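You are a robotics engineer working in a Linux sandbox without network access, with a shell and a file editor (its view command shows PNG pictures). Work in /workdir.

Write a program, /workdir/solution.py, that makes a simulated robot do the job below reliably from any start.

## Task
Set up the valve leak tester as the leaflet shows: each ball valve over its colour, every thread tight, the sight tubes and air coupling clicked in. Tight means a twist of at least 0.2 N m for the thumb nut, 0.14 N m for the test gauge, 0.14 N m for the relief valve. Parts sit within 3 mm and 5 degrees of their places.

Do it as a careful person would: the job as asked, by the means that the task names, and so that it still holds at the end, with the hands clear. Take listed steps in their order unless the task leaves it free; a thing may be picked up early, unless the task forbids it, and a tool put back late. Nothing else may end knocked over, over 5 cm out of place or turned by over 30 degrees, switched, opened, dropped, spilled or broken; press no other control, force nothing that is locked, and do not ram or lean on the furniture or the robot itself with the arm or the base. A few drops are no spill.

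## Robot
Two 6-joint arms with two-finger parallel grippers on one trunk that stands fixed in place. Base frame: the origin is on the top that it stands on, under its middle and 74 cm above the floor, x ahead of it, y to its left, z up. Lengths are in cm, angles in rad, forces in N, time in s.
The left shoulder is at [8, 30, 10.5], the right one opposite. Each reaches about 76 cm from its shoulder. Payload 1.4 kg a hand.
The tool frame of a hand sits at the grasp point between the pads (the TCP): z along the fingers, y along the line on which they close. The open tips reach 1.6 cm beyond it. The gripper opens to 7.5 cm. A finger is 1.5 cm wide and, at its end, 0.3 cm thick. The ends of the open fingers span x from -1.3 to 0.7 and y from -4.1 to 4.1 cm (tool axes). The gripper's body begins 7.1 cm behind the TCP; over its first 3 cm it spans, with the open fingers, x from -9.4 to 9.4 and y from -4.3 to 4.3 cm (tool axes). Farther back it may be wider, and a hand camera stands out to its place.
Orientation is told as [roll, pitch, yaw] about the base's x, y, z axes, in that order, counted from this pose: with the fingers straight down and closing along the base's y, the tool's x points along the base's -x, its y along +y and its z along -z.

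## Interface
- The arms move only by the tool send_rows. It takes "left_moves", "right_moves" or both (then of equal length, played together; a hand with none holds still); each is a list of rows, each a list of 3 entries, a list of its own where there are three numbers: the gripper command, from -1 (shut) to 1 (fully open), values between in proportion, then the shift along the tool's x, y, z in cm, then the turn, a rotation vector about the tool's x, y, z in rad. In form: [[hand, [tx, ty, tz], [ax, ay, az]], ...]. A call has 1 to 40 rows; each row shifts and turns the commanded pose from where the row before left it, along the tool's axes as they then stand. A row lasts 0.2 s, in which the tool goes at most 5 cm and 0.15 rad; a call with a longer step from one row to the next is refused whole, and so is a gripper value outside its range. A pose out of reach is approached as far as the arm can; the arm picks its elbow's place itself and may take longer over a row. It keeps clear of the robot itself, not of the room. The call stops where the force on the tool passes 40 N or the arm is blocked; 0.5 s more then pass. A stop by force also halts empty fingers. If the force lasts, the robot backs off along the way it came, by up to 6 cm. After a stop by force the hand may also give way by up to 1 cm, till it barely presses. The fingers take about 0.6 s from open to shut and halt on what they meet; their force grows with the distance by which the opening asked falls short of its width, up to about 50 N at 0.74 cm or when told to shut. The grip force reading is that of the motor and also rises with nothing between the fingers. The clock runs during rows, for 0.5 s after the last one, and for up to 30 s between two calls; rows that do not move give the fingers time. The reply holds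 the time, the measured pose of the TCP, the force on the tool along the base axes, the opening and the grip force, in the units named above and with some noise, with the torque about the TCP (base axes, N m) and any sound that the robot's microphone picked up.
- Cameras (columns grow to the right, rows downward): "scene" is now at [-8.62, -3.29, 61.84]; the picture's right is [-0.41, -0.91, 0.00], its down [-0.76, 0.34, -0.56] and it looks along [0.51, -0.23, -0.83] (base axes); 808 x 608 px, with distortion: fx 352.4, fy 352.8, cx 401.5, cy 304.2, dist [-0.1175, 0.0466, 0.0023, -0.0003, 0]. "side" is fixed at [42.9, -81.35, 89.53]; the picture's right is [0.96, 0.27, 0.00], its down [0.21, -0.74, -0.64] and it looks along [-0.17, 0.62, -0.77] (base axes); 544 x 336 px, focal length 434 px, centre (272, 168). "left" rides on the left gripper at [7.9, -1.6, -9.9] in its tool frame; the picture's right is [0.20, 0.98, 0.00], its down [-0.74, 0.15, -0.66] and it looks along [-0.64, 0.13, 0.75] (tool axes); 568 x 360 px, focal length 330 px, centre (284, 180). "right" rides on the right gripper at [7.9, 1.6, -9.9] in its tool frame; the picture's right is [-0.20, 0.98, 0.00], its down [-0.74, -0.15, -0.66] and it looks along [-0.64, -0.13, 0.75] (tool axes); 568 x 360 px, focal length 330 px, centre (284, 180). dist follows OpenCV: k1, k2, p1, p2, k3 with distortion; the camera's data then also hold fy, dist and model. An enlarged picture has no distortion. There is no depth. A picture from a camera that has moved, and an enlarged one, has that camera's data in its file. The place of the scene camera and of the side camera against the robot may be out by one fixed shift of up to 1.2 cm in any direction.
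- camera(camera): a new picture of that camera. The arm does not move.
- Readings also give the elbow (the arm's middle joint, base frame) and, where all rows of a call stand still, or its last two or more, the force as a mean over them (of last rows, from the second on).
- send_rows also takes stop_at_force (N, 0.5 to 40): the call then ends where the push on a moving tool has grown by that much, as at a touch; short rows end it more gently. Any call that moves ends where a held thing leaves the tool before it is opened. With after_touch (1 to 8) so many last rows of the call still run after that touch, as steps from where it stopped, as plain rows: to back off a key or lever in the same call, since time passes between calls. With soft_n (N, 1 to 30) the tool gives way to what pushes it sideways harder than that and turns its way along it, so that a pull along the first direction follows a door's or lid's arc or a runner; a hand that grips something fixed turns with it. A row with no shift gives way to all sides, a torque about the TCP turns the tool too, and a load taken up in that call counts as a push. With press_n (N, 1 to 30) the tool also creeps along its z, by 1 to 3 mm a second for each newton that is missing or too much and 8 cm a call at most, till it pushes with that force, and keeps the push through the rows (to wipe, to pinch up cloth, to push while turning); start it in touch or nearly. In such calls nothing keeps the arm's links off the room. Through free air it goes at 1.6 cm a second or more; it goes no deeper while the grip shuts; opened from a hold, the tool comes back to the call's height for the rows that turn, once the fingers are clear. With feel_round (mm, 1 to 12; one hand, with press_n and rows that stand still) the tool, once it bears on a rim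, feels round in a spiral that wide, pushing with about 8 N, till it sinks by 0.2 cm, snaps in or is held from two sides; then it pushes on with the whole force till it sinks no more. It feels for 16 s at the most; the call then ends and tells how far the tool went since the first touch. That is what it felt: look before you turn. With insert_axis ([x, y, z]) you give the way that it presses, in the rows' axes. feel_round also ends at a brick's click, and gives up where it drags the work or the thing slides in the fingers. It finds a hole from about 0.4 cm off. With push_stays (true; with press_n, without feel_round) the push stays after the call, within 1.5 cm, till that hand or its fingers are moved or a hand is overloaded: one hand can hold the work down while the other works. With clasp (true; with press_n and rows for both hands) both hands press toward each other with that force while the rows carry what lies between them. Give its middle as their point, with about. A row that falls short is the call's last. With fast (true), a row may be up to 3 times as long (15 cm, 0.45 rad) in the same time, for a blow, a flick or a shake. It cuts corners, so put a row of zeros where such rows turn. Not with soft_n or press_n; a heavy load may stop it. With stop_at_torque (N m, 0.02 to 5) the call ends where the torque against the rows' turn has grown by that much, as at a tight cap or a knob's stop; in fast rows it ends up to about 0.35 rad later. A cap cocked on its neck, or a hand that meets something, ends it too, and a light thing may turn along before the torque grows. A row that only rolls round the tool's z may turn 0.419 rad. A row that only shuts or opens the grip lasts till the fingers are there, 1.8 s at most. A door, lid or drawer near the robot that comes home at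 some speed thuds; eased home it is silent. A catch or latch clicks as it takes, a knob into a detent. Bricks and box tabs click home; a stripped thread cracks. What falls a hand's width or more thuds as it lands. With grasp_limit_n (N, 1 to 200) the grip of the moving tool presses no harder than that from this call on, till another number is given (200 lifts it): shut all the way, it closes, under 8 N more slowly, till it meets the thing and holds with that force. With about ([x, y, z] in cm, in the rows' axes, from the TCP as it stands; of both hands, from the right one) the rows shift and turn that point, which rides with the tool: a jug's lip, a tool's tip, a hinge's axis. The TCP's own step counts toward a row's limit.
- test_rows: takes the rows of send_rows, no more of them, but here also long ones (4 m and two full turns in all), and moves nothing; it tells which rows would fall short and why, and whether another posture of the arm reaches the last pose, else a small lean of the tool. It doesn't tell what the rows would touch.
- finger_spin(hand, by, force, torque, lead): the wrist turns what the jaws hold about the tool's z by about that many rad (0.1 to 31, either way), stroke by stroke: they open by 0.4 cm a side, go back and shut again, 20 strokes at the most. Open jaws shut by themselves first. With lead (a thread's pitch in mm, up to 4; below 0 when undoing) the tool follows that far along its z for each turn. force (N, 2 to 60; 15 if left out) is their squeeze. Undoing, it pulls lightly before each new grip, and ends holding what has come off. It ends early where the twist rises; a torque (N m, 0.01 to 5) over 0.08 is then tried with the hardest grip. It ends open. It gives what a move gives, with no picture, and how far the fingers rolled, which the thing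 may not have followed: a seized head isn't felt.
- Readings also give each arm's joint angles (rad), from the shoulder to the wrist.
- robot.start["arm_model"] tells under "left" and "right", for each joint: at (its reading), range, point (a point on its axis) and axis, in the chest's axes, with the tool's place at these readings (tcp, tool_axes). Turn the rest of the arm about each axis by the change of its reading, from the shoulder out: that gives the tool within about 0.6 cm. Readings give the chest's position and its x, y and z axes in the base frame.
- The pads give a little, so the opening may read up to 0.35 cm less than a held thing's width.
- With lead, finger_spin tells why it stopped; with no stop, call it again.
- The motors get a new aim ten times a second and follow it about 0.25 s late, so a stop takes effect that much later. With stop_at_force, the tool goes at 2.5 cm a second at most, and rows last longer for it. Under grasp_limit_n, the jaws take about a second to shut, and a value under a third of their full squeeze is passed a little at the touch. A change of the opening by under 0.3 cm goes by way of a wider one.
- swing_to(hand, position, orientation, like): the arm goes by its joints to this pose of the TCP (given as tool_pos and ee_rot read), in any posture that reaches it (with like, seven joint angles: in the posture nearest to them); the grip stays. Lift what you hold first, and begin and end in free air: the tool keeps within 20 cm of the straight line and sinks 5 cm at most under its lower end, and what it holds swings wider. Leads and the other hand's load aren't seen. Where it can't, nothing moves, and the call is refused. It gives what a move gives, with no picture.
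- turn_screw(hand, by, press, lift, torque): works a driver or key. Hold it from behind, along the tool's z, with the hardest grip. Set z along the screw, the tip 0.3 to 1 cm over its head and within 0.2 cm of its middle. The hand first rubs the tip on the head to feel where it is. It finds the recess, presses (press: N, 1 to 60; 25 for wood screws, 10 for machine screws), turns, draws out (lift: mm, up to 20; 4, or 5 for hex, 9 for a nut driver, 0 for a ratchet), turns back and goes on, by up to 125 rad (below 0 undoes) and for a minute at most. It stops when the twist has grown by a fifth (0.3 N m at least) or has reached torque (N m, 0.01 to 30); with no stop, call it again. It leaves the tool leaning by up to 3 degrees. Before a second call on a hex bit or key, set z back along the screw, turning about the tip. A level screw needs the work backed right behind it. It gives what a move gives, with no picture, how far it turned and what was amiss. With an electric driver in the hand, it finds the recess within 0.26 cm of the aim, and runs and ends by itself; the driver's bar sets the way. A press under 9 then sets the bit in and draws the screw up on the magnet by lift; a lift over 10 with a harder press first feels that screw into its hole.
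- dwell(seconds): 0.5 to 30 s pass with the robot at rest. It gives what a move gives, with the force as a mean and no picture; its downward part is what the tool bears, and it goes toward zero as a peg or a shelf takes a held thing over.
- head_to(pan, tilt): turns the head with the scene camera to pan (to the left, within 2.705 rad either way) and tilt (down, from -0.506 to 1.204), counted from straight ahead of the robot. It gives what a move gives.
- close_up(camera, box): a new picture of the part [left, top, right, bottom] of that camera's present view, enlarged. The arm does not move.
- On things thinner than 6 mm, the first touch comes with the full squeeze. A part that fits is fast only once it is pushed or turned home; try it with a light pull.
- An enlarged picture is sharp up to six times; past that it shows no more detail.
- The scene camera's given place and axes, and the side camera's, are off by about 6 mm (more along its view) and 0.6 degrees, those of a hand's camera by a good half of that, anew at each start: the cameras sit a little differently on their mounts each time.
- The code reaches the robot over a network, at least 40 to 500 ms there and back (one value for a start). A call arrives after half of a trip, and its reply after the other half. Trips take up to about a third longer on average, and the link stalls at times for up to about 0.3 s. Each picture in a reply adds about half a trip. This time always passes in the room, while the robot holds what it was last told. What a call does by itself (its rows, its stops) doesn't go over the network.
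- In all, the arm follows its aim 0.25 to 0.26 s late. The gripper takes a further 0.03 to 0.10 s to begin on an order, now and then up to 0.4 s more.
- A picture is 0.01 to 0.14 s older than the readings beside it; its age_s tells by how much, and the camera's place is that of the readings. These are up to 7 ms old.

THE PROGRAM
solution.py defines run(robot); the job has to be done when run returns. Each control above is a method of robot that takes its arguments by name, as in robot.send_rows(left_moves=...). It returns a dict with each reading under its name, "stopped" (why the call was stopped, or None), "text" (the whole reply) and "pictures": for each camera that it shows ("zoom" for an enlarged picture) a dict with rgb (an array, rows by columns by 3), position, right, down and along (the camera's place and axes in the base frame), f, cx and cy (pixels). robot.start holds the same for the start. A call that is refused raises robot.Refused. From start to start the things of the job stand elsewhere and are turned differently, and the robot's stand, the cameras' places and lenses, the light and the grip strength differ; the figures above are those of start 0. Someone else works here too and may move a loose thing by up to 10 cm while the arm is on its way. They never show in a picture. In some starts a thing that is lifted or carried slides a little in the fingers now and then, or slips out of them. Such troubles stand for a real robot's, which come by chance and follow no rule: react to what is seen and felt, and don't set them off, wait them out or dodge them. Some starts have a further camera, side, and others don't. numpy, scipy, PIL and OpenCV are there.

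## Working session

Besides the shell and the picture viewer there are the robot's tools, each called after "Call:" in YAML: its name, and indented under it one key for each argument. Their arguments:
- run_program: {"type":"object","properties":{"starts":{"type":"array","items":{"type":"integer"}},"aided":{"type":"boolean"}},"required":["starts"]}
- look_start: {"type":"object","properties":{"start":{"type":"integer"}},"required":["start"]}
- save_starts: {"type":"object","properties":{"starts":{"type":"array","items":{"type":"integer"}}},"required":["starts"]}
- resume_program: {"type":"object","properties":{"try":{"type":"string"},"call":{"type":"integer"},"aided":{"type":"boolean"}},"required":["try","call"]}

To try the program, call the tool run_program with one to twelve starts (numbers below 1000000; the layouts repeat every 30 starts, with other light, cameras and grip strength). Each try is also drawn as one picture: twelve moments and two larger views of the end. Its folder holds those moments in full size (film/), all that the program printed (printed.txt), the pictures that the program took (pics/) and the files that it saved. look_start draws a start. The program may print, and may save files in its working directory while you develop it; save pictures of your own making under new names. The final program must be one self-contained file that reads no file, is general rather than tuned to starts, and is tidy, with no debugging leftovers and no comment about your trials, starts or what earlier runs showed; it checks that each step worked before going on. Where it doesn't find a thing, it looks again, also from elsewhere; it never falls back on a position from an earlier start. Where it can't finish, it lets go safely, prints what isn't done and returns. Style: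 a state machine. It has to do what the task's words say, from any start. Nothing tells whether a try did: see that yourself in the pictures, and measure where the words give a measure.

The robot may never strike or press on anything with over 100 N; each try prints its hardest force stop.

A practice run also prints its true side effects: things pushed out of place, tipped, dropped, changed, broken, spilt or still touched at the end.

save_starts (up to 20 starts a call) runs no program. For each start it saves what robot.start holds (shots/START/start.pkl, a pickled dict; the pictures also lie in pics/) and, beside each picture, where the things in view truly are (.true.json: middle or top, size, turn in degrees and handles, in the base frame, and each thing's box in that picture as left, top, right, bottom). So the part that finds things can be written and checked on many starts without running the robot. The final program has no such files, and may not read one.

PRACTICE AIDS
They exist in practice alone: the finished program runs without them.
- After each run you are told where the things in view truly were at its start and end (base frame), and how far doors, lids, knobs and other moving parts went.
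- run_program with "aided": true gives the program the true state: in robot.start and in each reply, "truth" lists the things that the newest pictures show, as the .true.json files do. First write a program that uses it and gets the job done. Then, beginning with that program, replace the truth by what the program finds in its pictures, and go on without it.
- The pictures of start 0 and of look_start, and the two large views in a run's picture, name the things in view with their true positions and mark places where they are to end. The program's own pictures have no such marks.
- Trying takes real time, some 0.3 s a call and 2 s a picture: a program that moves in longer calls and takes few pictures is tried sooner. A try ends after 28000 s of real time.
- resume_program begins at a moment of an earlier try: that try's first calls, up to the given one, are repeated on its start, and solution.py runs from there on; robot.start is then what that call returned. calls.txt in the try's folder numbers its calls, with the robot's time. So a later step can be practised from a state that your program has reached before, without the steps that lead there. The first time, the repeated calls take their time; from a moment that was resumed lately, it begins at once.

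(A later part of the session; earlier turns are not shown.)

Call:
run_program:
  starts: [0,1,2,3,4,6,9,12,17,19,20,25]
  aided: true

```text
start 0: the program ran to its end; ended at 502 s after 270 calls; force stops 0; side effects: none; picture: runs/025_start0/film.png
truly, at the start (base frame, cm): ball valve middle [7.6, -12.6, 2.3], turned -143.0 degrees; ball valve middle [8.5, -6.1, 2.3], turned -143.0 degrees; ball valve middle [14.0, -13.5, 2.3], turned -143.0 degrees; ball valve middle [4.8, -8.9, 2.3], turned -143.0 degrees; ball valve middle [11.2, -9.8, 2.3], turned -143.0 degrees; ball valve middle [10.3, -16.3, 2.3], turned -143.0 degrees; clamp plate middle [45.5, -6.4, 1.8], turned -50.0 degrees; thumb nut middle [11.7, 4.0, 0.8], turned -126.0 degrees; thumb nut middle [31.7, 9.5, 0.8], turned -166.0 degrees; sight tube middle [35.3, -40.5, 3.8], turned -110.0 degrees; sight tube middle [39.6, -42.0, 3.8], turned -110.0 degrees; sight tube middle [43.9, -43.6, 3.8], turned -110.0 degrees; sight tube middle [36.8, -36.1, 3.8], turned -110.0 degrees; sight tube middle [41.2, -37.7, 3.8], turned -110.0 degrees; sight tube middle [45.5, -39.2, 3.8], turned -110.0 degrees; test gauge middle [61.9, -33.3, 2.6], turned -25.0 degrees
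truly, at the end (base frame, cm): ball valve middle [25.4, -9.2, 4.0], turned 173.0 degrees; ball valve middle [8.4, -6.2, 2.3], turned -143.0 degrees; ball valve middle [35.1, -11.0, 4.0], turned -136.0 degrees; ball valve middle [4.8, -8.9, 2.3], turned -143.0 degrees; ball valve middle [11.2, -9.9, 2.3], turned -144.0 degrees; ball valve middle [10.3, -16.3, 2.3], turned -143.0 degrees; clamp plate middle [37.1, -11.8, 4.8], turned -52.0 degrees; thumb nut middle [11.6, 4.3, 0.8], turned -126.0 degrees; thumb nut middle [43.5, 28.8, 0.8], turned 121.0 degrees; sight tube middle [35.2, -40.5, 3.8], turned -111.0 degrees; sight tube middle [39.6, -42.1, 3.8], turned -109.0 degrees; sight tube middle [43.9, -43.6, 3.8], turned -110.0 degrees; sight tube middle [31.0, -10.2, 4.0], turned -61.0 degrees; sight tube middle [38.6, -40.1, 3.0], turned -51.0 degrees; sight tube middle [45.5, -39.2, 3.8], turned -110.0 degrees; test gauge middle [38.3, -1.5, 2.0], turned -101.0 degrees
DROP ball valve 1 [ 26.5 -11.3   8.6] ([24.8, -10.8, 4.5], 0)
DROP thumb nut 1 [11.1  4.3  8.5] ([11.6, 4.3, 0.8], 0)
DROP gauge [31.7 -7.9  4.8] ([31.4, -8.2, 4.8], 0)
DROP ball valve 3 [ 31.7 -16.8   7.8] ([32.2, -14.1, 4.1], 119)
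DROP relief valve [ 38.4 -14.3   4.8] None
DROP sight tube 2 [ 29.1 -14.    6.6] ([31.2, -11.3, 4.0], 93)
DROP air coupling [ 43.9 -19.5   5. ] None
DROP ball valve 5 [11.  -9.5  8.8] ([11.2, -9.9, 2.3], 0)
DROP thumb nut 2 [33.8  7.4  8.5] ([43.5, 28.8, 0.8], 180)
DROP sight tube 5 [ 41.6 -37.7   9. ] ([38.6, -40.1, 3.0], 87)
DROP clamp plate [ 33.  -17.9   9.2] ([37.1, -11.8, 4.8], 47)

start 1: the program ran to its end; ended at 406 s after 242 calls; force stops 0; side effects: none; picture: runs/025_start1/film.png
truly, at the start (base frame, cm): ball valve middle [17.1, 58.0, 2.3], turned -166.0 degrees; ball valve middle [20.4, 63.5, 2.3], turned -166.0 degrees; ball valve middle [22.7, 54.6, 2.3], turned -166.0 degrees; ball valve middle [16.0, 62.4, 2.3], turned -166.0 degrees; ball valve middle [21.5, 59.1, 2.3], turned -166.0 degrees; ball valve middle [18.2, 53.5, 2.3], turned -166.0 degrees; clamp plate middle [41.5, 36.0, 1.8], turned -83.0 degrees; thumb nut middle [29.1, 58.5, 0.8], turned 159.0 degrees; sight tube middle [20.9, 10.2, 3.8], turned -154.0 degrees; sight tube middle [23.0, 6.0, 3.8], turned -154.0 degrees; sight tube middle [25.0, 1.9, 3.8], turned -154.0 degrees; sight tube middle [25.1, 12.2, 3.8], turned -154.0 degrees; sight tube middle [27.1, 8.0, 3.8], turned -154.0 degrees; sight tube middle [29.1, 3.9, 3.8], turned -154.0 degrees; test gauge middle [40.7, 3.8, 2.6], turned -61.0 degrees; relief valve middle [38.2, 8.2, 2.7], turned -61.0 degrees
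truly, at the end (base frame, cm): ball valve middle [30.3, 56.3, 1.2], turned 164.0 degrees; ball valve middle [20.4, 63.5, 2.3], turned -166.0 degrees; ball valve middle [25.7, 35.8, 3.9], turned 97.0 degrees; ball valve middle [15.9, 62.4, 2.3], turned -166.0 degrees; ball valve middle [24.3, 41.3, 4.0], turned 93.0 degrees; ball valve middle [18.1, 53.5, 2.3], turned -166.0 degrees; clamp plate middle [41.7, 36.1, 1.8], turned -83.0 degrees; thumb nut middle [29.0, 58.8, 0.8], turned 160.0 degrees; thumb nut middle [38.2, 33.6, 1.4], turned 97.0 degrees; sight tube middle [23.1, 12.5, 4.8], turned -146.0 degrees; sight tube middle [22.9, 6.0, 3.8], turned -154.0 degrees; sight tube middle [25.0, 1.9, 3.8], turned -154.0 degrees; sight tube middle [37.0, 18.7, 1.4], turned -92.0 degrees; sight tube middle [27.1, 8.1, 3.8], turned -154.0 degrees; sight tube middle [29.1, 3.9, 3.8], turned -154.0 degrees; test gauge middle [33.3, 41.0, 4.8], turned 65.0 degrees
DROP ball valve 1 [25.4 42.8  6.6] ([25.4, 43.6, 3.9], 54)
DROP thumb nut 1 [28.4 58.8  8.4] ([29.0, 58.8, 0.8], 0)
DROP gauge [31.7 41.7  7. ] ([33.3, 41.0, 4.8], 0)
DROP ball valve 3 [25.5 35.5  6.7] ([25.7, 35.8, 3.9], 110)
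DROP relief valve [34.3 29.7  5.1] ([38.2, 23.0, 1.1], 71)
DROP sight tube 2 [29.4 27.8  9.6] ([37.0, 18.7, 1.4], 98)
DROP air coupling [39.9 16.8  5.1] None
DROP ball valve 5 [27.6 38.7  8.5] ([24.3, 41.3, 4.0], 62)
DROP thumb nut 2 [37.2 30.   8.8] ([38.2, 33.6, 1.4], 90)
DROP sight tube 5 [25.  17.9  9.6] ([23.1, 12.5, 4.8], 0)
DROP clamp plate [41.5 35.6  9.7] ([41.7, 36.1, 1.8], 0)

start 2: the program ran to its end; ended at 429 s after 242 calls; force stops 0; side effects: none; picture: runs/025_start2/film.png
truly, at the start (base frame, cm): ball valve middle [25.4, 60.1, 2.3], turned -175.0 degrees; ball valve middle [29.5, 65.1, 2.3], turned -175.0 degrees; ball valve middle [30.4, 56.0, 2.3], turned -175.0 degrees; ball valve middle [25.0, 64.7, 2.3], turned -175.0 degrees; ball valve middle [30.0, 60.6, 2.3], turned -175.0 degrees; ball valve middle [25.8, 55.5, 2.3], turned -175.0 degrees; clamp plate middle [41.6, 34.9, 1.8], turned -100.0 degrees; thumb nut middle [36.5, 60.8, 0.8], turned -161.0 degrees; sight tube middle [14.7, 14.3, 3.8], turned -159.0 degrees; sight tube middle [16.3, 10.1, 3.8], turned -159.0 degrees; sight tube middle [18.0, 5.8, 3.8], turned -159.0 degrees; sight tube middle [18.9, 16.0, 3.8], turned -159.0 degrees; sight tube middle [20.6, 11.7, 3.8], turned -159.0 degrees; sight tube middle [22.3, 7.5, 3.8], turned -159.0 degrees; test gauge middle [40.8, 7.7, 2.6], turned -58.0 degrees; relief valve middle [38.2, 11.9, 2.7], turned -58.0 degrees
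truly, at the end (base frame, cm): ball valve middle [25.4, 60.0, 2.3], turned -174.0 degrees; ball valve middle [29.6, 65.1, 2.3], turned -175.0 degrees; ball valve middle [28.2, 39.7, 4.1], turned 131.0 degrees; ball valve middle [25.0, 64.7, 2.3], turned -175.0 degrees; ball valve middle [25.7, 28.6, 2.8], turned 123.0 degrees; ball valve middle [25.8, 55.5, 2.3], turned -175.0 degrees; clamp plate middle [44.8, 34.4, 1.5], turned -98.0 degrees; thumb nut middle [35.6, 21.7, 0.9], turned 59.0 degrees; thumb nut middle [28.1, 45.1, 3.6], turned -117.0 degrees; sight tube middle [14.6, 14.3, 3.8], turned -159.0 degrees; sight tube middle [16.3, 10.1, 3.8], turned -159.0 degrees; sight tube middle [18.0, 5.8, 3.8], turned -158.0 degrees; sight tube middle [18.9, 16.0, 3.8], turned -158.0 degrees; sight tube middle [30.5, 26.0, 4.0], turned -116.0 degrees; sight tube middle [22.3, 7.5, 3.8], turned -159.0 degrees; test gauge middle [36.9, 43.3, 1.6], turned 167.0 degrees
DROP ball valve 1 [26.6 53.2  8.8] ([25.4, 60.0, 2.3], 0)
DROP thumb nut 1 [25.7 47.9  7.4] ([28.1, 45.1, 3.6], 180)
DROP gauge [31.8 42.1  6.9] ([34.3, 40.5, 4.8], 0)
DROP ball valve 3 [25.5 35.7  5.9] ([28.2, 39.7, 4.1], 119)
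DROP relief valve [31.9 33.1  5.2] ([34.1, 32.7, 3.9], 71)
DROP sight tube 2 [20.9 17.8  9.7] ([18.9, 16.0, 3.8], 0)
DROP air coupling [41.2 14.   5.3] ([48.0, 7.6, 0.9], 90)
DROP ball valve 5 [25.5 28.5  5.8] ([25.5, 28.6, 3.6], 9)
DROP thumb nut 2 [26.  20.5  8.8] ([35.6, 21.7, 0.9], 11)
DROP sight tube 5 [25.5 28.6  6.7] ([30.5, 26.0, 4.0], 93)
DROP clamp plate [39.4 35.   9.7] ([44.8, 34.4, 1.5], 10)

start 3: the program ran to its end; ended at 512 s after 236 calls; force stops 0; side effects: tester tube0 is still touched; picture: runs/025_start3/film.png
truly, at the start (base frame, cm): ball valve middle [7.8, 58.0, 2.3], turned -164.0 degrees; ball valve middle [10.9, 63.7, 2.3], turned -164.0 degrees; ball valve middle [13.5, 54.8, 2.3], turned -164.0 degrees; ball valve middle [6.5, 62.4, 2.3], turned -164.0 degrees; ball valve middle [12.2, 59.3, 2.3], turned -164.0 degrees; ball valve middle [9.1, 53.5, 2.3], turned -164.0 degrees; clamp plate middle [32.8, 31.4, 1.8], turned -101.0 degrees; thumb nut middle [31.3, 64.9, 0.8], turned 141.0 degrees; thumb nut middle [34.1, 53.0, 0.8], turned -171.0 degrees; sight tube middle [13.0, 8.1, 3.8], turned 156.0 degrees; sight tube middle [11.1, 3.9, 3.8], turned 156.0 degrees; sight tube middle [9.3, -0.3, 3.8], turned 156.0 degrees; sight tube middle [17.2, 6.2, 3.8], turned 156.0 degrees; sight tube middle [15.4, 2.0, 3.8], turned 156.0 degrees; sight tube middle [13.5, -2.2, 3.8], turned 156.0 degrees; test gauge middle [32.5, 7.1, 2.6], turned -83.0 degrees
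truly, at the end (base frame, cm): ball valve middle [19.5, 26.4, 4.1], turned -26.0 degrees; ball valve middle [10.9, 63.6, 2.3], turned -164.0 degrees; ball valve middle [15.8, 35.8, 3.9], turned 118.0 degrees; ball valve middle [6.5, 62.4, 2.3], turned -164.0 degrees; ball valve middle [14.8, 44.8, 4.0], turned -163.0 degrees; ball valve middle [9.1, 53.5, 2.3], turned -164.0 degrees; clamp plate middle [15.8, 34.0, 5.7], turned -90.0 degrees; thumb nut middle [20.5, 20.6, 1.6], turned 76.0 degrees; thumb nut middle [33.7, 53.1, 0.8], turned -172.0 degrees; sight tube middle [12.3, 38.8, 5.1], turned -65.0 degrees; sight tube middle [11.2, 3.9, 3.8], turned 156.0 degrees; sight tube middle [9.3, -0.3, 3.8], turned 156.0 degrees; sight tube middle [17.2, 6.2, 3.8], turned 167.0 degrees; sight tube middle [15.4, 2.0, 3.8], turned 156.0 degrees; sight tube middle [13.5, -2.2, 3.8], turned 156.0 degrees; test gauge middle [26.9, 40.1, 1.6], turned 15.0 degrees
DROP ball valve 1 [17.  43.   5.9] ([15.0, 44.9, 4.0], 62)
DROP thumb nut 1 [30.9 52.9  8.7] ([33.7, 53.1, 0.8], 0)
DROP gauge [24.7 40.7  6.8] ([26.9, 40.1, 1.6], 48)
DROP ball valve 3 [16.7 35.7  5.6] ([15.8, 35.8, 3.9], 87)
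DROP relief valve [32.3 18.9  5.1] None
DROP sight tube 2 [16.5 39.5  6.8] ([15.4, 39.7, 6.0], 1)
DROP air coupling [22.8 25.5  5. ] None
DROP ball valve 5 [16.5 28.5  6.8] ([19.5, 26.4, 4.1], 119)
DROP thumb nut 2 [16.7 20.2  8.7] ([20.5, 20.6, 1.6], 0)
DROP sight tube 5 [19.6  9.2  5.4] ([17.2, 6.2, 3.8], 0)
ERR clamp plate Setback('a place is out of reach')

start 4: the program ran to its end; ended at 464 s after 243 calls; force stops 0; side effects: none; picture: runs/025_start4/film.png
truly, at the start (base frame, cm): ball valve middle [11.8, 49.3, 2.3], turned 164.0 degrees; ball valve middle [17.5, 52.4, 2.3], turned 164.0 degrees; ball valve middle [15.0, 43.6, 2.3], turned 164.0 degrees; ball valve middle [13.1, 53.7, 2.3], turned 164.0 degrees; ball valve middle [16.2, 48.0, 2.3], turned 164.0 degrees; ball valve middle [10.5, 44.9, 2.3], turned 164.0 degrees; clamp plate middle [44.3, 36.8, 1.8], turned -96.0 degrees; thumb nut middle [33.5, 64.2, 0.8], turned -166.0 degrees; thumb nut middle [28.8, 54.7, 0.8], turned 158.0 degrees; sight tube middle [13.3, 9.3, 3.8], turned -172.0 degrees; sight tube middle [13.9, 4.7, 3.8], turned -172.0 degrees; sight tube middle [14.5, 0.1, 3.8], turned -172.0 degrees; sight tube middle [17.8, 9.9, 3.8], turned -172.0 degrees; sight tube middle [18.5, 5.3, 3.8], turned -172.0 degrees; sight tube middle [19.1, 0.8, 3.8], turned -172.0 degrees; test gauge middle [38.1, 6.1, 2.6], turned -117.0 degrees
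truly, at the end (base frame, cm): ball valve middle [18.4, 40.7, 1.2], turned 145.0 degrees; ball valve middle [17.5, 52.4, 2.3], turned 164.0 degrees; ball valve middle [14.9, 43.5, 2.3], turned 165.0 degrees; ball valve middle [13.1, 53.7, 2.3], turned 164.0 degrees; ball valve middle [18.0, 47.9, 4.0], turned 158.0 degrees; ball valve middle [10.5, 44.8, 2.3], turned 164.0 degrees; clamp plate middle [44.0, 36.7, 1.8], turned -96.0 degrees; thumb nut middle [25.7, 47.8, 5.8], turned 153.0 degrees; sight tube middle [17.0, 27.4, 1.2], turned -87.0 degrees; sight tube middle [13.9, 4.7, 3.8], turned -173.0 degrees; sight tube middle [14.5, 0.2, 3.8], turned -173.0 degrees; sight tube middle [27.3, 29.9, 4.0], turned 80.0 degrees; sight tube middle [18.5, 5.3, 3.8], turned -173.0 degrees; sight tube middle [19.1, 0.8, 3.8], turned -173.0 degrees; test gauge middle [38.6, 11.6, 2.3], turned -123.0 degrees; relief valve middle [39.5, 35.0, 2.1], turned 118.0 degrees
DROP ball valve 1 [25.  44.7  8.6] ([18.0, 47.9, 4.0], 0)
DROP thumb nut 1 [27.3 47.6  6.9] ([25.7, 47.8, 5.8], 0)
DROP gauge [42.1 13.5  7.1] ([39.0, 8.4, 3.2], 48)
DROP ball valve 3 [17.5 43.3  6.9] ([14.9, 43.5, 2.3], 0)
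DROP relief valve [33.9 32.8  5. ] ([32.5, 32.4, 4.9], 0)
DROP sight tube 2 [27.8 38.9  9.7] ([27.3, 29.9, 4.0], 93)
DROP air coupling [34.9 23.4  5.2] None
DROP ball valve 5 [27.1 34.6  7. ] ([18.4, 40.7, 1.2], 62)
DROP thumb nut 2 [38.7 56.3  8.8] ([37.1, 67.2, 0.8], 180)
DROP sight tube 5 [27.5 28.2  6.8] ([17.0, 27.4, 1.2], 93)
DROP clamp plate [44.3 36.3  9.5] ([44.0, 36.7, 1.8], 0)

start 6: the program ran to its end; ended at 388 s after 238 calls; force stops 0; side effects: none; picture: runs/025_start6/film.png
truly, at the start (base frame, cm): ball valve middle [10.1, -15.5, 2.3], turned -106.0 degrees; ball valve middle [7.0, -9.7, 2.3], turned -106.0 degrees; ball valve middle [15.9, -12.4, 2.3], turned -106.0 degrees; ball valve middle [5.7, -14.2, 2.3], turned -106.0 degrees; ball valve middle [11.5, -11.1, 2.3], turned -106.0 degrees; ball valve middle [14.6, -16.8, 2.3], turned -106.0 degrees; clamp plate middle [42.5, -3.4, 1.8], turned -31.0 degrees; thumb nut middle [17.6, 13.9, 0.8], turned -141.0 degrees; thumb nut middle [15.2, 4.9, 0.8], turned -156.0 degrees; sight tube middle [39.6, -31.0, 3.8], turned -169.0 degrees; sight tube middle [40.5, -35.5, 3.8], turned -169.0 degrees; sight tube middle [41.3, -40.0, 3.8], turned -169.0 degrees; sight tube middle [44.1, -30.1, 3.8], turned -169.0 degrees; sight tube middle [45.0, -34.6, 3.8], turned -169.0 degrees; sight tube middle [45.8, -39.1, 3.8], turned -169.0 degrees; test gauge middle [61.4, -24.3, 2.6], turned -39.0 degrees
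truly, at the end (base frame, cm): ball valve middle [33.3, -18.2, 2.8], turned -149.0 degrees; ball valve middle [7.1, -9.8, 2.3], turned -107.0 degrees; ball valve middle [15.4, -13.0, 3.3], turned -98.0 degrees; ball valve middle [5.7, -14.2, 2.3], turned -107.0 degrees; ball valve middle [11.4, -11.7, 3.2], turned -108.0 degrees; ball valve middle [14.6, -16.8, 2.3], turned -107.0 degrees; clamp plate middle [35.7, -9.1, 3.4], turned -35.0 degrees; thumb nut middle [39.2, -24.1, 5.8], turned -157.0 degrees; thumb nut middle [17.6, -9.1, 0.8], turned -156.0 degrees; sight tube middle [18.4, -15.8, 2.6], turned -35.0 degrees; sight tube middle [40.5, -35.5, 3.8], turned -169.0 degrees; sight tube middle [41.3, -40.0, 3.8], turned -169.0 degrees; sight tube middle [19.4, -23.0, 1.2], turned -85.0 degrees; sight tube middle [45.0, -34.6, 3.8], turned -169.0 degrees; sight tube middle [45.8, -39.1, 3.8], turned -169.0 degrees; test gauge middle [35.0, -3.1, 1.6], turned 6.0 degrees
DROP ball valve 1 [ 11.3 -10.8   9. ] ([11.4, -11.7, 3.2], 38)
DROP thumb nut 1 [19.6 -5.1  7.2] ([17.6, -9.1, 0.8], 180)
DROP gauge [28.6 -4.3  7.1] ([34.2, -4.0, 1.6], 48)
DROP ball valve 3 [ 21.7 -12.    7.5] ([15.4, -13.0, 3.3], 47)
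DROP relief valve [ 50.4 -14.8   5.1] None
DROP sight tube 2 [ 25.2 -10.7   6.9] ([18.4, -15.8, 2.6], 125)
ERR air coupling Setback('the coupling has moved')
DROP ball valve 5 [ 32.9 -18.6   5.4] ([33.3, -18.2, 2.8], 0)
DROP thumb nut 2 [ 38.9 -24.7   6.8] ([39.2, -24.1, 5.8], 0)
DROP sight tube 5 [ 32.6 -18.4   6.9] ([19.4, -23.0, 1.2], 93)
DROP clamp plate [34.1 -9.8  9.3] ([35.7, -9.1, 3.4], 180)

start 9: the program ran to its end; ended at 424 s after 257 calls; force stops 0; side effects: holder leaflet was pushed out of place; pad bin was pushed out of place; valve bin was pushed out of place; picture: runs/025_start9/film.png
truly, at the start (base frame, cm): ball valve middle [23.7, 60.1, 2.3], turned -174.0 degrees; ball valve middle [27.8, 65.1, 2.3], turned -174.0 degrees; ball valve middle [28.7, 56.0, 2.3], turned -174.0 degrees; ball valve middle [23.2, 64.7, 2.3], turned -174.0 degrees; ball valve middle [28.3, 60.5, 2.3], turned -174.0 degrees; ball valve middle [24.1, 55.5, 2.3], turned -174.0 degrees; clamp plate middle [43.1, 31.4, 1.8], turned -80.0 degrees; thumb nut middle [45.8, 53.5, 0.8], turned 151.0 degrees; thumb nut middle [38.2, 58.9, 0.8], turned 164.0 degrees; sight tube middle [15.1, 9.6, 3.8], turned -167.0 degrees; sight tube middle [16.1, 5.1, 3.8], turned -167.0 degrees; sight tube middle [17.1, 0.6, 3.8], turned -167.0 degrees; sight tube middle [19.6, 10.6, 3.8], turned -167.0 degrees; sight tube middle [20.6, 6.1, 3.8], turned -167.0 degrees; sight tube middle [21.6, 1.6, 3.8], turned -167.0 degrees; test gauge middle [44.3, 5.6, 2.6], turned -90.0 degrees
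truly, at the end (base frame, cm): ball valve middle [24.7, 42.8, 4.0], turned 175.0 degrees; ball valve middle [27.8, 65.1, 2.3], turned -174.0 degrees; ball valve middle [28.7, 56.0, 2.3], turned -168.0 degrees; ball valve middle [23.2, 64.6, 2.3], turned -174.0 degrees; ball valve middle [37.3, 49.1, 1.2], turned -168.0 degrees; ball valve middle [24.1, 55.5, 2.3], turned -174.0 degrees; clamp plate middle [25.7, 34.0, 5.5], turned -90.0 degrees; thumb nut middle [24.3, 23.0, 3.6], turned 6.0 degrees; thumb nut middle [38.5, 59.4, 0.8], turned 164.0 degrees; sight tube middle [17.2, 35.1, 1.2], turned -121.0 degrees; sight tube middle [16.1, 5.1, 3.8], turned -167.0 degrees; sight tube middle [17.1, 0.6, 3.8], turned -167.0 degrees; sight tube middle [18.4, 37.1, 1.2], turned 49.0 degrees; sight tube middle [20.5, 6.1, 3.8], turned -167.0 degrees; sight tube middle [21.5, 1.6, 3.8], turned -167.0 degrees; test gauge middle [44.3, 5.6, 2.6], turned -90.0 degrees
DROP ball valve 1 [23.4 43.2  5.7] ([25.0, 42.8, 3.8], 48)
DROP thumb nut 1 [37.  61.4  8.8] ([38.5, 59.4, 0.8], 0)
ERR gauge Setback('the fingers missed the gauge')
DROP ball valve 3 [25.9 56.4  8.7] ([24.1, 55.5, 2.3], 0)
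DROP relief valve [35.9 28.   6.9] ([36.1, 25.1, 2.1], 180)
DROP sight tube 2 [23.2 39.5  6.8] ([25.7, 39.5, 6.0], 0)
DROP air coupling [40.3 14.4  7. ] None
DROP ball valve 5 [30.6 47.3  7.1] ([37.3, 49.1, 1.2], 62)
DROP thumb nut 2 [23.5 20.2  7.2] ([24.3, 23.0, 3.6], 180)
DROP sight tube 5 [23.4 28.7  6.8] ([27.2, 29.2, 6.0], 0)
DROP clamp plate [23.2 34.   7.6] ([25.7, 34.0, 5.5], 9)

start 12: the program ran to its end; ended at 407 s after 247 calls; force stops 0; side effects: none; picture: runs/025_start12/film.png
truly, at the start (base frame, cm): ball valve middle [17.2, 60.3, 2.3], turned 164.0 degrees; ball valve middle [22.9, 63.5, 2.3], turned 164.0 degrees; ball valve middle [20.4, 54.6, 2.3], turned 164.0 degrees; ball valve middle [18.5, 64.8, 2.3], turned 164.0 degrees; ball valve middle [21.7, 59.1, 2.3], turned 164.0 degrees; ball valve middle [16.0, 55.9, 2.3], turned 164.0 degrees; clamp plate middle [43.5, 35.8, 1.8], turned -80.0 degrees; thumb nut middle [30.9, 56.2, 0.8], turned -169.0 degrees; thumb nut middle [40.1, 59.9, 0.8], turned 159.0 degrees; sight tube middle [22.1, 9.8, 3.8], turned -171.0 degrees; sight tube middle [22.8, 5.3, 3.8], turned -171.0 degrees; sight tube middle [23.6, 0.8, 3.8], turned -171.0 degrees; sight tube middle [26.6, 10.6, 3.8], turned -171.0 degrees; sight tube middle [27.4, 6.1, 3.8], turned -171.0 degrees; sight tube middle [28.1, 1.5, 3.8], turned -171.0 degrees; test gauge middle [42.5, 7.4, 2.6], turned -59.0 degrees
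truly, at the end (base frame, cm): ball valve middle [27.4, 28.6, 4.0], turned 93.0 degrees; ball valve middle [22.9, 63.4, 2.3], turned 164.0 degrees; ball valve middle [26.2, 36.8, 4.0], turned -168.0 degrees; ball valve middle [18.5, 64.7, 2.3], turned 164.0 degrees; ball valve middle [32.6, 50.6, 1.2], turned 24.0 degrees; ball valve middle [16.0, 55.8, 2.3], turned 164.0 degrees; clamp plate middle [31.2, 34.3, 3.4], turned -89.0 degrees; thumb nut middle [25.7, 47.8, 5.8], turned -170.0 degrees; thumb nut middle [40.0, 60.0, 0.8], turned 159.0 degrees; sight tube middle [25.0, 24.9, 4.0], turned 44.0 degrees; sight tube middle [22.8, 5.3, 3.8], turned -170.0 degrees; sight tube middle [23.6, 0.8, 3.8], turned -170.0 degrees; sight tube middle [38.9, 35.2, 1.2], turned 38.0 degrees; sight tube middle [27.4, 6.1, 3.8], turned -171.0 degrees; sight tube middle [28.1, 1.5, 3.8], turned -171.0 degrees; test gauge middle [39.5, 52.2, 2.1], turned -90.0 degrees
DROP ball valve 1 [25.  50.1  8.7] ([32.6, 50.6, 1.2], 63)
DROP thumb nut 1 [24.9 48.1  7.1] ([25.7, 47.8, 5.8], 0)
DROP gauge [31.4 42.3  6.7] ([33.2, 41.0, 4.8], 0)
DROP ball valve 3 [25.  36.   5.7] ([25.9, 36.5, 4.0], 62)
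DROP relief valve [38.8 20.3  5. ] None
DROP sight tube 2 [24.9 39.7  9.5] ([38.9, 35.2, 1.2], 93)
DROP air coupling [35.4 23.6  5.1] None
DROP ball valve 5 [24.7 28.8  8.8] ([27.4, 28.6, 4.0], 62)
DROP thumb nut 2 [39.3 60.8  8.7] ([40.0, 60.0, 0.8], 0)
DROP sight tube 5 [25.2 26.7  9.4] ([25.0, 24.9, 4.0], 93)
DROP clamp plate [27.2 34.7  9. ] ([31.2, 34.3, 3.4], 0)

start 17: the program ran to its end; ended at 477 s after 233 calls; force stops 0; side effects: none; picture: runs/025_start17/film.png
truly, at the start (base frame, cm): ball valve middle [12.9, 62.3, 2.3], turned 166.0 degrees; ball valve middle [18.5, 65.7, 2.3], turned 166.0 degrees; ball valve middle [16.3, 56.7, 2.3], turned 166.0 degrees; ball valve middle [14.0, 66.8, 2.3], turned 166.0 degrees; ball valve middle [17.4, 61.2, 2.3], turned 166.0 degrees; ball valve middle [11.8, 57.8, 2.3], turned 166.0 degrees; clamp plate middle [41.2, 32.7, 1.8], turned -90.0 degrees; thumb nut middle [26.4, 63.7, 0.8], turned 154.0 degrees; thumb nut middle [38.6, 54.5, 0.8], turned 145.0 degrees; sight tube middle [19.6, 10.7, 3.8], turned 153.0 degrees; sight tube middle [17.5, 6.6, 3.8], turned 153.0 degrees; sight tube middle [15.4, 2.5, 3.8], turned 153.0 degrees; sight tube middle [23.7, 8.6, 3.8], turned 153.0 degrees; sight tube middle [21.6, 4.5, 3.8], turned 153.0 degrees; sight tube middle [19.5, 0.4, 3.8], turned 153.0 degrees; test gauge middle [33.1, 8.2, 2.6], turned -98.0 degrees
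truly, at the end (base frame, cm): ball valve middle [12.9, 62.3, 2.3], turned 166.0 degrees; ball valve middle [18.5, 65.6, 2.3], turned 166.0 degrees; ball valve middle [16.3, 56.7, 2.3], turned 166.0 degrees; ball valve middle [24.4, 59.2, 1.3], turned -31.0 degrees; ball valve middle [21.2, 52.8, 1.2], turned 163.0 degrees; ball valve middle [11.9, 57.8, 2.3], turned 166.0 degrees; clamp plate middle [41.4, 32.8, 1.8], turned -89.0 degrees; thumb nut middle [26.2, 63.8, 0.8], turned 149.0 degrees; thumb nut middle [31.1, 54.2, 0.8], turned -27.0 degrees; sight tube middle [19.7, 10.7, 3.8], turned 153.0 degrees; sight tube middle [17.5, 6.6, 3.8], turned 153.0 degrees; sight tube middle [15.4, 2.5, 3.8], turned 153.0 degrees; sight tube middle [23.7, 8.7, 3.8], turned 152.0 degrees; sight tube middle [21.6, 4.5, 3.8], turned 153.0 degrees; sight tube middle [19.5, 0.4, 3.8], turned 153.0 degrees; test gauge middle [32.3, 12.5, 2.8], turned -79.0 degrees
DROP ball valve 1 [21.4 56.   8.7] ([21.7, 56.5, 1.7], 0)
DROP thumb nut 1 [27.9 49.5  8.9] ([31.1, 54.2, 0.8], 180)
DROP gauge [32.6  9.2  6.9] ([33.0, 8.2, 2.6], 0)
DROP ball valve 3 [24.8 53.1  9. ] ([21.2, 52.8, 1.2], 62)
DROP relief valve [33.5 26.6  5.2] None
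DROP sight tube 2 [18.4 10.8  9.6] ([19.7, 10.7, 3.8], 0)
DROP air coupling [31.9 24.1  5. ] None
DROP ball valve 5 [12.1 62.4  8.8] ([12.9, 62.3, 2.3], 0)
ERR thumb nut 2 Setback('the arm was stopped on its way')
DROP sight tube 5 [22.4  8.6  9.4] ([23.7, 8.7, 3.8], 0)
DROP clamp plate [40.7 32.4  9.6] ([41.4, 32.8, 1.8], 0)

start 19: the program ran to its end; ended at 449 s after 258 calls; force stops 0; side effects: none; picture: runs/025_start19/film.png
truly, at the start (base frame, cm): ball valve middle [4.8, 52.3, 2.3], turned 166.0 degrees; ball valve middle [10.4, 55.6, 2.3], turned 166.0 degrees; ball valve middle [8.1, 46.7, 2.3], turned 166.0 degrees; ball valve middle [5.9, 56.8, 2.3], turned 166.0 degrees; ball valve middle [9.2, 51.2, 2.3], turned 166.0 degrees; ball valve middle [3.6, 47.8, 2.3], turned 166.0 degrees; clamp plate middle [34.5, 37.0, 1.8], turned -88.0 degrees; thumb nut middle [28.1, 61.2, 0.8], turned 165.0 degrees; thumb nut middle [34.8, 56.1, 0.8], turned 150.0 degrees; sight tube middle [11.0, 8.9, 3.8], turned -165.0 degrees; sight tube middle [12.2, 4.5, 3.8], turned -165.0 degrees; sight tube middle [13.4, 0.0, 3.8], turned -165.0 degrees; sight tube middle [15.4, 10.1, 3.8], turned -165.0 degrees; sight tube middle [16.6, 5.7, 3.8], turned -165.0 degrees; sight tube middle [17.8, 1.2, 3.8], turned -165.0 degrees; test gauge middle [28.0, 9.5, 2.6], turned -121.0 degrees
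truly, at the end (base frame, cm): ball valve middle [19.8, 36.7, 4.1], turned -66.0 degrees; ball valve middle [10.4, 55.6, 2.3], turned 166.0 degrees; ball valve middle [13.8, 31.7, 4.1], turned 159.0 degrees; ball valve middle [5.9, 56.7, 2.3], turned 166.0 degrees; ball valve middle [14.6, 45.0, 4.5], turned 168.0 degrees; ball valve middle [3.7, 47.8, 2.3], turned 166.0 degrees; clamp plate middle [15.6, 34.2, 6.9], turned -90.0 degrees; thumb nut middle [25.8, 59.4, 0.8], turned 167.0 degrees; thumb nut middle [15.7, 20.2, 5.8], turned 85.0 degrees; sight tube middle [17.4, 16.4, 3.2], turned -136.0 degrees; sight tube middle [12.2, 4.5, 3.8], turned -165.0 degrees; sight tube middle [13.4, 0.1, 3.8], turned -165.0 degrees; sight tube middle [17.8, 44.5, 4.0], turned 2.0 degrees; sight tube middle [16.6, 5.7, 3.8], turned -165.0 degrees; sight tube middle [17.8, 1.3, 3.8], turned -165.0 degrees; test gauge middle [28.7, 10.9, 2.6], turned -128.0 degrees
DROP ball valve 1 [14.  43.1  8.7] ([14.6, 45.0, 4.5], 0)
DROP thumb nut 1 [20.2 56.3  8.8] ([25.8, 59.4, 0.8], 0)
DROP gauge [26.3  9.6  6.9] ([27.9, 9.6, 2.6], 0)
DROP ball valve 3 [14.1 35.9  5.7] ([13.8, 31.7, 4.1], 119)
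DROP relief valve [21.1 32.8  5.2] None
DROP sight tube 2 [14.1 39.4  9.8] ([17.8, 44.5, 4.0], 93)
DROP air coupling [20.4 25.9  5. ] None
DROP ball valve 5 [17.3 35.7  8.8] ([19.8, 36.7, 4.1], 119)
DROP thumb nut 2 [14.  20.2  7.5] ([15.7, 20.2, 5.8], 0)
DROP sight tube 5 [16.8 21.   6.2] ([17.4, 16.4, 3.2], 0)
DROP clamp plate [13.6 33.3  8. ] ([15.6, 34.2, 6.9], 1)

start 20: the program ran to its end; ended at 410 s after 251 calls; force stops 0; side effects: none; picture: runs/025_start20/film.png
truly, at the start (base frame, cm): ball valve middle [16.5, 63.1, 2.3], turned -176.0 degrees; ball valve middle [20.8, 68.1, 2.3], turned -176.0 degrees; ball valve middle [21.4, 58.9, 2.3], turned -176.0 degrees; ball valve middle [16.2, 67.7, 2.3], turned -176.0 degrees; ball valve middle [21.1, 63.5, 2.3], turned -176.0 degrees; ball valve middle [16.8, 58.6, 2.3], turned -176.0 degrees; clamp plate middle [42.9, 41.8, 1.8], turned -85.0 degrees; thumb nut middle [37.6, 62.7, 0.8], turned 167.0 degrees; thumb nut middle [32.2, 61.1, 0.8], turned -172.0 degrees; sight tube middle [13.3, 16.9, 3.8], turned -150.0 degrees; sight tube middle [15.6, 13.0, 3.8], turned -150.0 degrees; sight tube middle [17.9, 9.0, 3.8], turned -150.0 degrees; sight tube middle [17.3, 19.2, 3.8], turned -150.0 degrees; sight tube middle [19.6, 15.2, 3.8], turned -150.0 degrees; sight tube middle [21.9, 11.2, 3.8], turned -150.0 degrees; test gauge middle [41.6, 13.2, 2.6], turned -79.0 degrees
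truly, at the end (base frame, cm): ball valve middle [31.7, 44.0, 4.0], turned 156.0 degrees; ball valve middle [20.7, 68.0, 2.3], turned -176.0 degrees; ball valve middle [24.3, 51.6, 1.2], turned 51.0 degrees; ball valve middle [16.1, 67.7, 2.3], turned -176.0 degrees; ball valve middle [25.4, 54.0, 1.7], turned -172.0 degrees; ball valve middle [16.8, 58.5, 2.3], turned -176.0 degrees; clamp plate middle [42.8, 41.7, 1.8], turned -85.0 degrees; thumb nut middle [25.7, 20.2, 5.8], turned 162.0 degrees; thumb nut middle [25.7, 47.8, 5.8], turned 178.0 degrees; sight tube middle [13.3, 17.0, 3.8], turned -150.0 degrees; sight tube middle [15.6, 13.0, 3.8], turned -150.0 degrees; sight tube middle [17.9, 9.0, 3.8], turned -150.0 degrees; sight tube middle [28.4, 43.9, 4.0], turned -1.0 degrees; sight tube middle [19.4, 31.5, 3.2], turned -117.0 degrees; sight tube middle [21.9, 11.2, 3.8], turned -150.0 degrees; test gauge middle [42.9, 20.8, 2.1], turned -44.0 degrees
DROP ball valve 1 [26.5 46.7  8.8] ([25.5, 54.0, 1.7], 0)
DROP thumb nut 1 [25.5 47.6  7.1] ([25.7, 47.8, 5.8], 0)
DROP gauge [40.6 27.7  7. ] ([42.9, 20.8, 2.1], 90)
DROP ball valve 3 [26.7 42.3  8.4] ([24.3, 51.6, 1.2], 62)
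DROP relief valve [31.6 32.7  5.1] None
DROP sight tube 2 [25.4 39.2  9.6] ([26.0, 37.6, 6.0], 0)
DROP air coupling [31.6 25.5  5.1] None
DROP ball valve 5 [26.9 30.9  8.6] ([29.4, 36.9, 4.5], 0)
DROP thumb nut 2 [25.2 20.   7.5] ([25.7, 20.2, 5.8], 0)
DROP sight tube 5 [25.3 28.5  7.7] ([19.4, 31.5, 3.2], 180)
DROP clamp plate [41.1 40.5  9.3] ([42.8, 41.7, 1.8], 0)

start 25: the program ran to its end; ended at 448 s after 249 calls; force stops 0; side effects: none; picture: runs/025_start25/film.png
truly, at the start (base frame, cm): ball valve middle [11.0, 61.2, 2.3], turned 143.0 degrees; ball valve middle [17.5, 62.1, 2.3], turned 143.0 degrees; ball valve middle [11.9, 54.8, 2.3], turned 143.0 degrees; ball valve middle [13.8, 64.9, 2.3], turned 143.0 degrees; ball valve middle [14.7, 58.4, 2.3], turned 143.0 degrees; ball valve middle [8.2, 57.6, 2.3], turned 143.0 degrees; clamp plate middle [42.5, 32.8, 1.8], turned -84.0 degrees; thumb nut middle [30.9, 63.7, 0.8], turned -152.0 degrees; thumb nut middle [48.6, 51.8, 0.8], turned 176.0 degrees; sight tube middle [22.5, 13.5, 3.8], turned 166.0 degrees; sight tube middle [21.3, 9.0, 3.8], turned 166.0 degrees; sight tube middle [20.2, 4.5, 3.8], turned 166.0 degrees; sight tube middle [26.9, 12.3, 3.8], turned 166.0 degrees; sight tube middle [25.8, 7.9, 3.8], turned 166.0 degrees; sight tube middle [24.7, 3.4, 3.8], turned 166.0 degrees; test gauge middle [46.4, 7.9, 2.6], turned -76.0 degrees
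truly, at the end (base frame, cm): ball valve middle [25.9, 29.2, 3.9], turned 42.0 degrees; ball valve middle [17.5, 62.1, 2.3], turned 143.0 degrees; ball valve middle [17.5, 39.1, 1.2], turned 90.0 degrees; ball valve middle [13.8, 64.9, 2.3], turned 143.0 degrees; ball valve middle [27.6, 36.7, 4.1], turned -170.0 degrees; ball valve middle [8.3, 57.5, 2.3], turned 143.0 degrees; clamp plate middle [42.4, 32.6, 1.8], turned -84.0 degrees; thumb nut middle [25.7, 47.8, 5.8], turned -164.0 degrees; thumb nut middle [35.4, 22.6, 1.3], turned 115.0 degrees; sight tube middle [30.4, 46.3, 3.2], turned -45.0 degrees; sight tube middle [21.3, 9.0, 3.8], turned 166.0 degrees; sight tube middle [20.2, 4.5, 3.8], turned 166.0 degrees; sight tube middle [34.1, 17.1, 1.2], turned 87.0 degrees; sight tube middle [25.7, 7.9, 3.8], turned 166.0 degrees; sight tube middle [24.6, 3.4, 3.8], turned 166.0 degrees; test gauge middle [37.9, 32.5, 2.0], turned -169.0 degrees
DROP ball valve 1 [25.5 43.1  7.9] ([26.9, 36.8, 4.1], 119)
DROP thumb nut 1 [25.4 48.   7. ] ([25.7, 47.8, 5.8], 0)
DROP gauge [40.1 34.   7. ] ([38.2, 32.7, 2.0], 180)
DROP ball valve 3 [25.6 35.9  5.9] ([17.5, 39.1, 1.2], 62)
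DROP relief valve [44.6 14.   4.9] None
DROP sight tube 2 [25.8 39.3  9.4] ([30.4, 46.3, 3.2], 118)
DROP air coupling [45.2 12.3  5.1] None
DROP ball valve 5 [25.4 28.5  6. ] ([25.9, 29.2, 3.9], 55)
DROP thumb nut 2 [26.  20.5  8.7] ([35.4, 22.5, 1.3], 61)
DROP sight tube 5 [25.8 27.9  9.4] ([34.1, 17.1, 1.2], 94)
DROP clamp plate [41.6 32.8  9.7] ([42.4, 32.6, 1.8], 0)
```

```bash
cd /workdir && awk '/===== gauge/{f=1} /===== ball valve 3/{f=0} f' runs/025_start9/log.txt | cut -c1-200 | head -50; grep -n "stopped\|thud\|F \[-\?[0-9][0-9]" runs/025_start9/log.txt | cut -c1-260 | head -20
```

```text
[76 125] ===== gauge
[77 125]   send_rows 22  t 131.000 F [5.0, -0.6, 5.5] M [-0.37, -0.02, 0.15] o 5.580 0.800
[77 131]    miss [0.75 0.41 1.03] deg [-0.7 -2.   1.7] lag [-18   7  13   1 -18  -9] at [43.   6.2  8.1]
[78 131] fit 43 finger 2 0.690 rate [  0.69   1.   258.  ] moved [ 0.01 -0.   -0.  ] 0.1s
[78 131] fit 43 fitting tray 4 0.770 rate [  0.77   0.97 224.  ] moved [ 0.12 -0.33  0.14] 0.1s
[79 131]   swing_to   t 132.200 F [4.1, -2.7, 3.7] M [-0.15, -0.03, 0.04] o 5.560 0.300
[80 132]   send_rows 7  t 134.200 F [3.8, 0.0, 7.4] M [-0.56, -0.15, 0.12] o 5.560 0.100
[80 134]    miss [0.71 0.68 1.14] deg [-0.  -2.   1.7] lag [-18  36  11  -5 -28 -25] at [43.   6.3  8. ]
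[81 134]   send_rows 7  t 136.300 F [-1.4, 4.2, 3.1] M [-0.5, -0.15, 0.18] o 5.560 0.700
[81 136]    miss [0.68 0.71 1.15] deg [-0.  -2.   1.5] lag [-18  38   8   7 -28 -22] at [43.   6.3  8. ]
[82 136]   send_rows 7  t 138.300 F [-2.9, 5.4, 2.5] M [-0.46, -0.11, 0.21] o 5.560 0.200
[82 138]    miss [0.65 0.74 1.16] deg [ 0.1 -1.9  1.4] lag [-18  38   8   6 -28 -20] at [43.   6.3  8. ]
[83 138]   send_rows 8  t 140.500 F [-1.2, 4.1, 6.6] M [-0.67, -0.31, 0.13] o 5.540 0.100
[83 140]    miss [0.9  0.59 3.  ] deg [-1.  -3.4  1.4] lag [-18  39  34 -29 -30 -20] at [43.2  6.2  7.6]
[84 140] fit 44 finger 2 0.680 rate [  0.68   1.   258.  ] moved [-0.  0. -0.] 0.1s
[84 140] fit 44 fitting tray 4 0.780 rate [  0.78   0.96 217.  ] moved [ 0.03 -0.03 -0.18] 0.1s
[85 140]   swing_to   t 141.800 F [-3.9, 3.2, 3.0] M [-0.29, -0.2, 0.01] o 5.540 0.100
[86 142]   send_rows 11  t 144.600 F [-2.4, 4.4, 10.5] M [-0.92, -0.33, 0.04] o 5.540 0.100
[86 145]    miss [0.93 0.5  3.03] deg [-1.  -3.7  1.5] lag [-16  68  32 -25 -34 -23] at [43.2  6.1  7.5]
[87 145]   send_rows 10  t 147.200 F [-3.1, 5.8, 10.0] M [-0.9, -0.44, 0.04] o 5.540 0.200
[87 147]    miss [0.97 0.52 3.08] deg [-0.9 -3.9  1.4] lag [-16  70  30 -23 -36 -21] at [43.3  6.2  7.5]
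[88 147]   send_rows 10  t 149.800 F [-2.5, 5.2, 10.1] M [-0.88, -0.37, 0.05] o 5.540 0.000
[88 150]    miss [0.97 0.52 3.08] deg [-0.9 -3.9  1.4] lag [-16  70  30 -23 -36 -21] at [43.3  6.2  7.5]
[89 150]   send_rows 1 {'grasp_limit_n': 30.0} t 152.600 F [-3.5, 4.8, 7.1] M [-0.8, -0.08, 0.07] o 0.000 24.600
[89 153] Traceback (most recent call last):
  File "solution.py", line 1890, in run
    st=st()
  File "solution.py", line 1651, in pick_up
    self.grasp(kind.squeeze)
    ~~~~~~~~~~^^^^^^^^^^^^^^
  File "solution.py", line 1560, in grasp
    raise Setback(f'the fingers missed the {self.part.name}')
<run_path>.Setback: the fingers missed the gauge

[90 153]   dwell  {'seconds': 0.5} t 153.700 F [-3.7, 4.8, 8.3] M [-0.74, -0.04, 0.03] o 0.000 24.400
[91 154]   send_rows 1  t 154.900 F [-2.0, 2.3, 9.7] M [-0.75, -0.43, -0.04] o 7.480 0.100
[92 155]   swing_to   t 155.700 F [-4.1, 3.7, 2.7] M [-0.4, -0.25, -0.02] o 7.500 0.100
[93 156]   send_rows 6  t 157.700 F [-7.9, 7.3, -4.3] M [0.01, -0.07, 0.03] o 7.500 0.100
[93 158]    miss [0.   0.01 0.03] deg [-0.1 -0.1 -0.4] lag [ -6  18 -19  10  -6  -2] at [43.2  5.  11.1]
```

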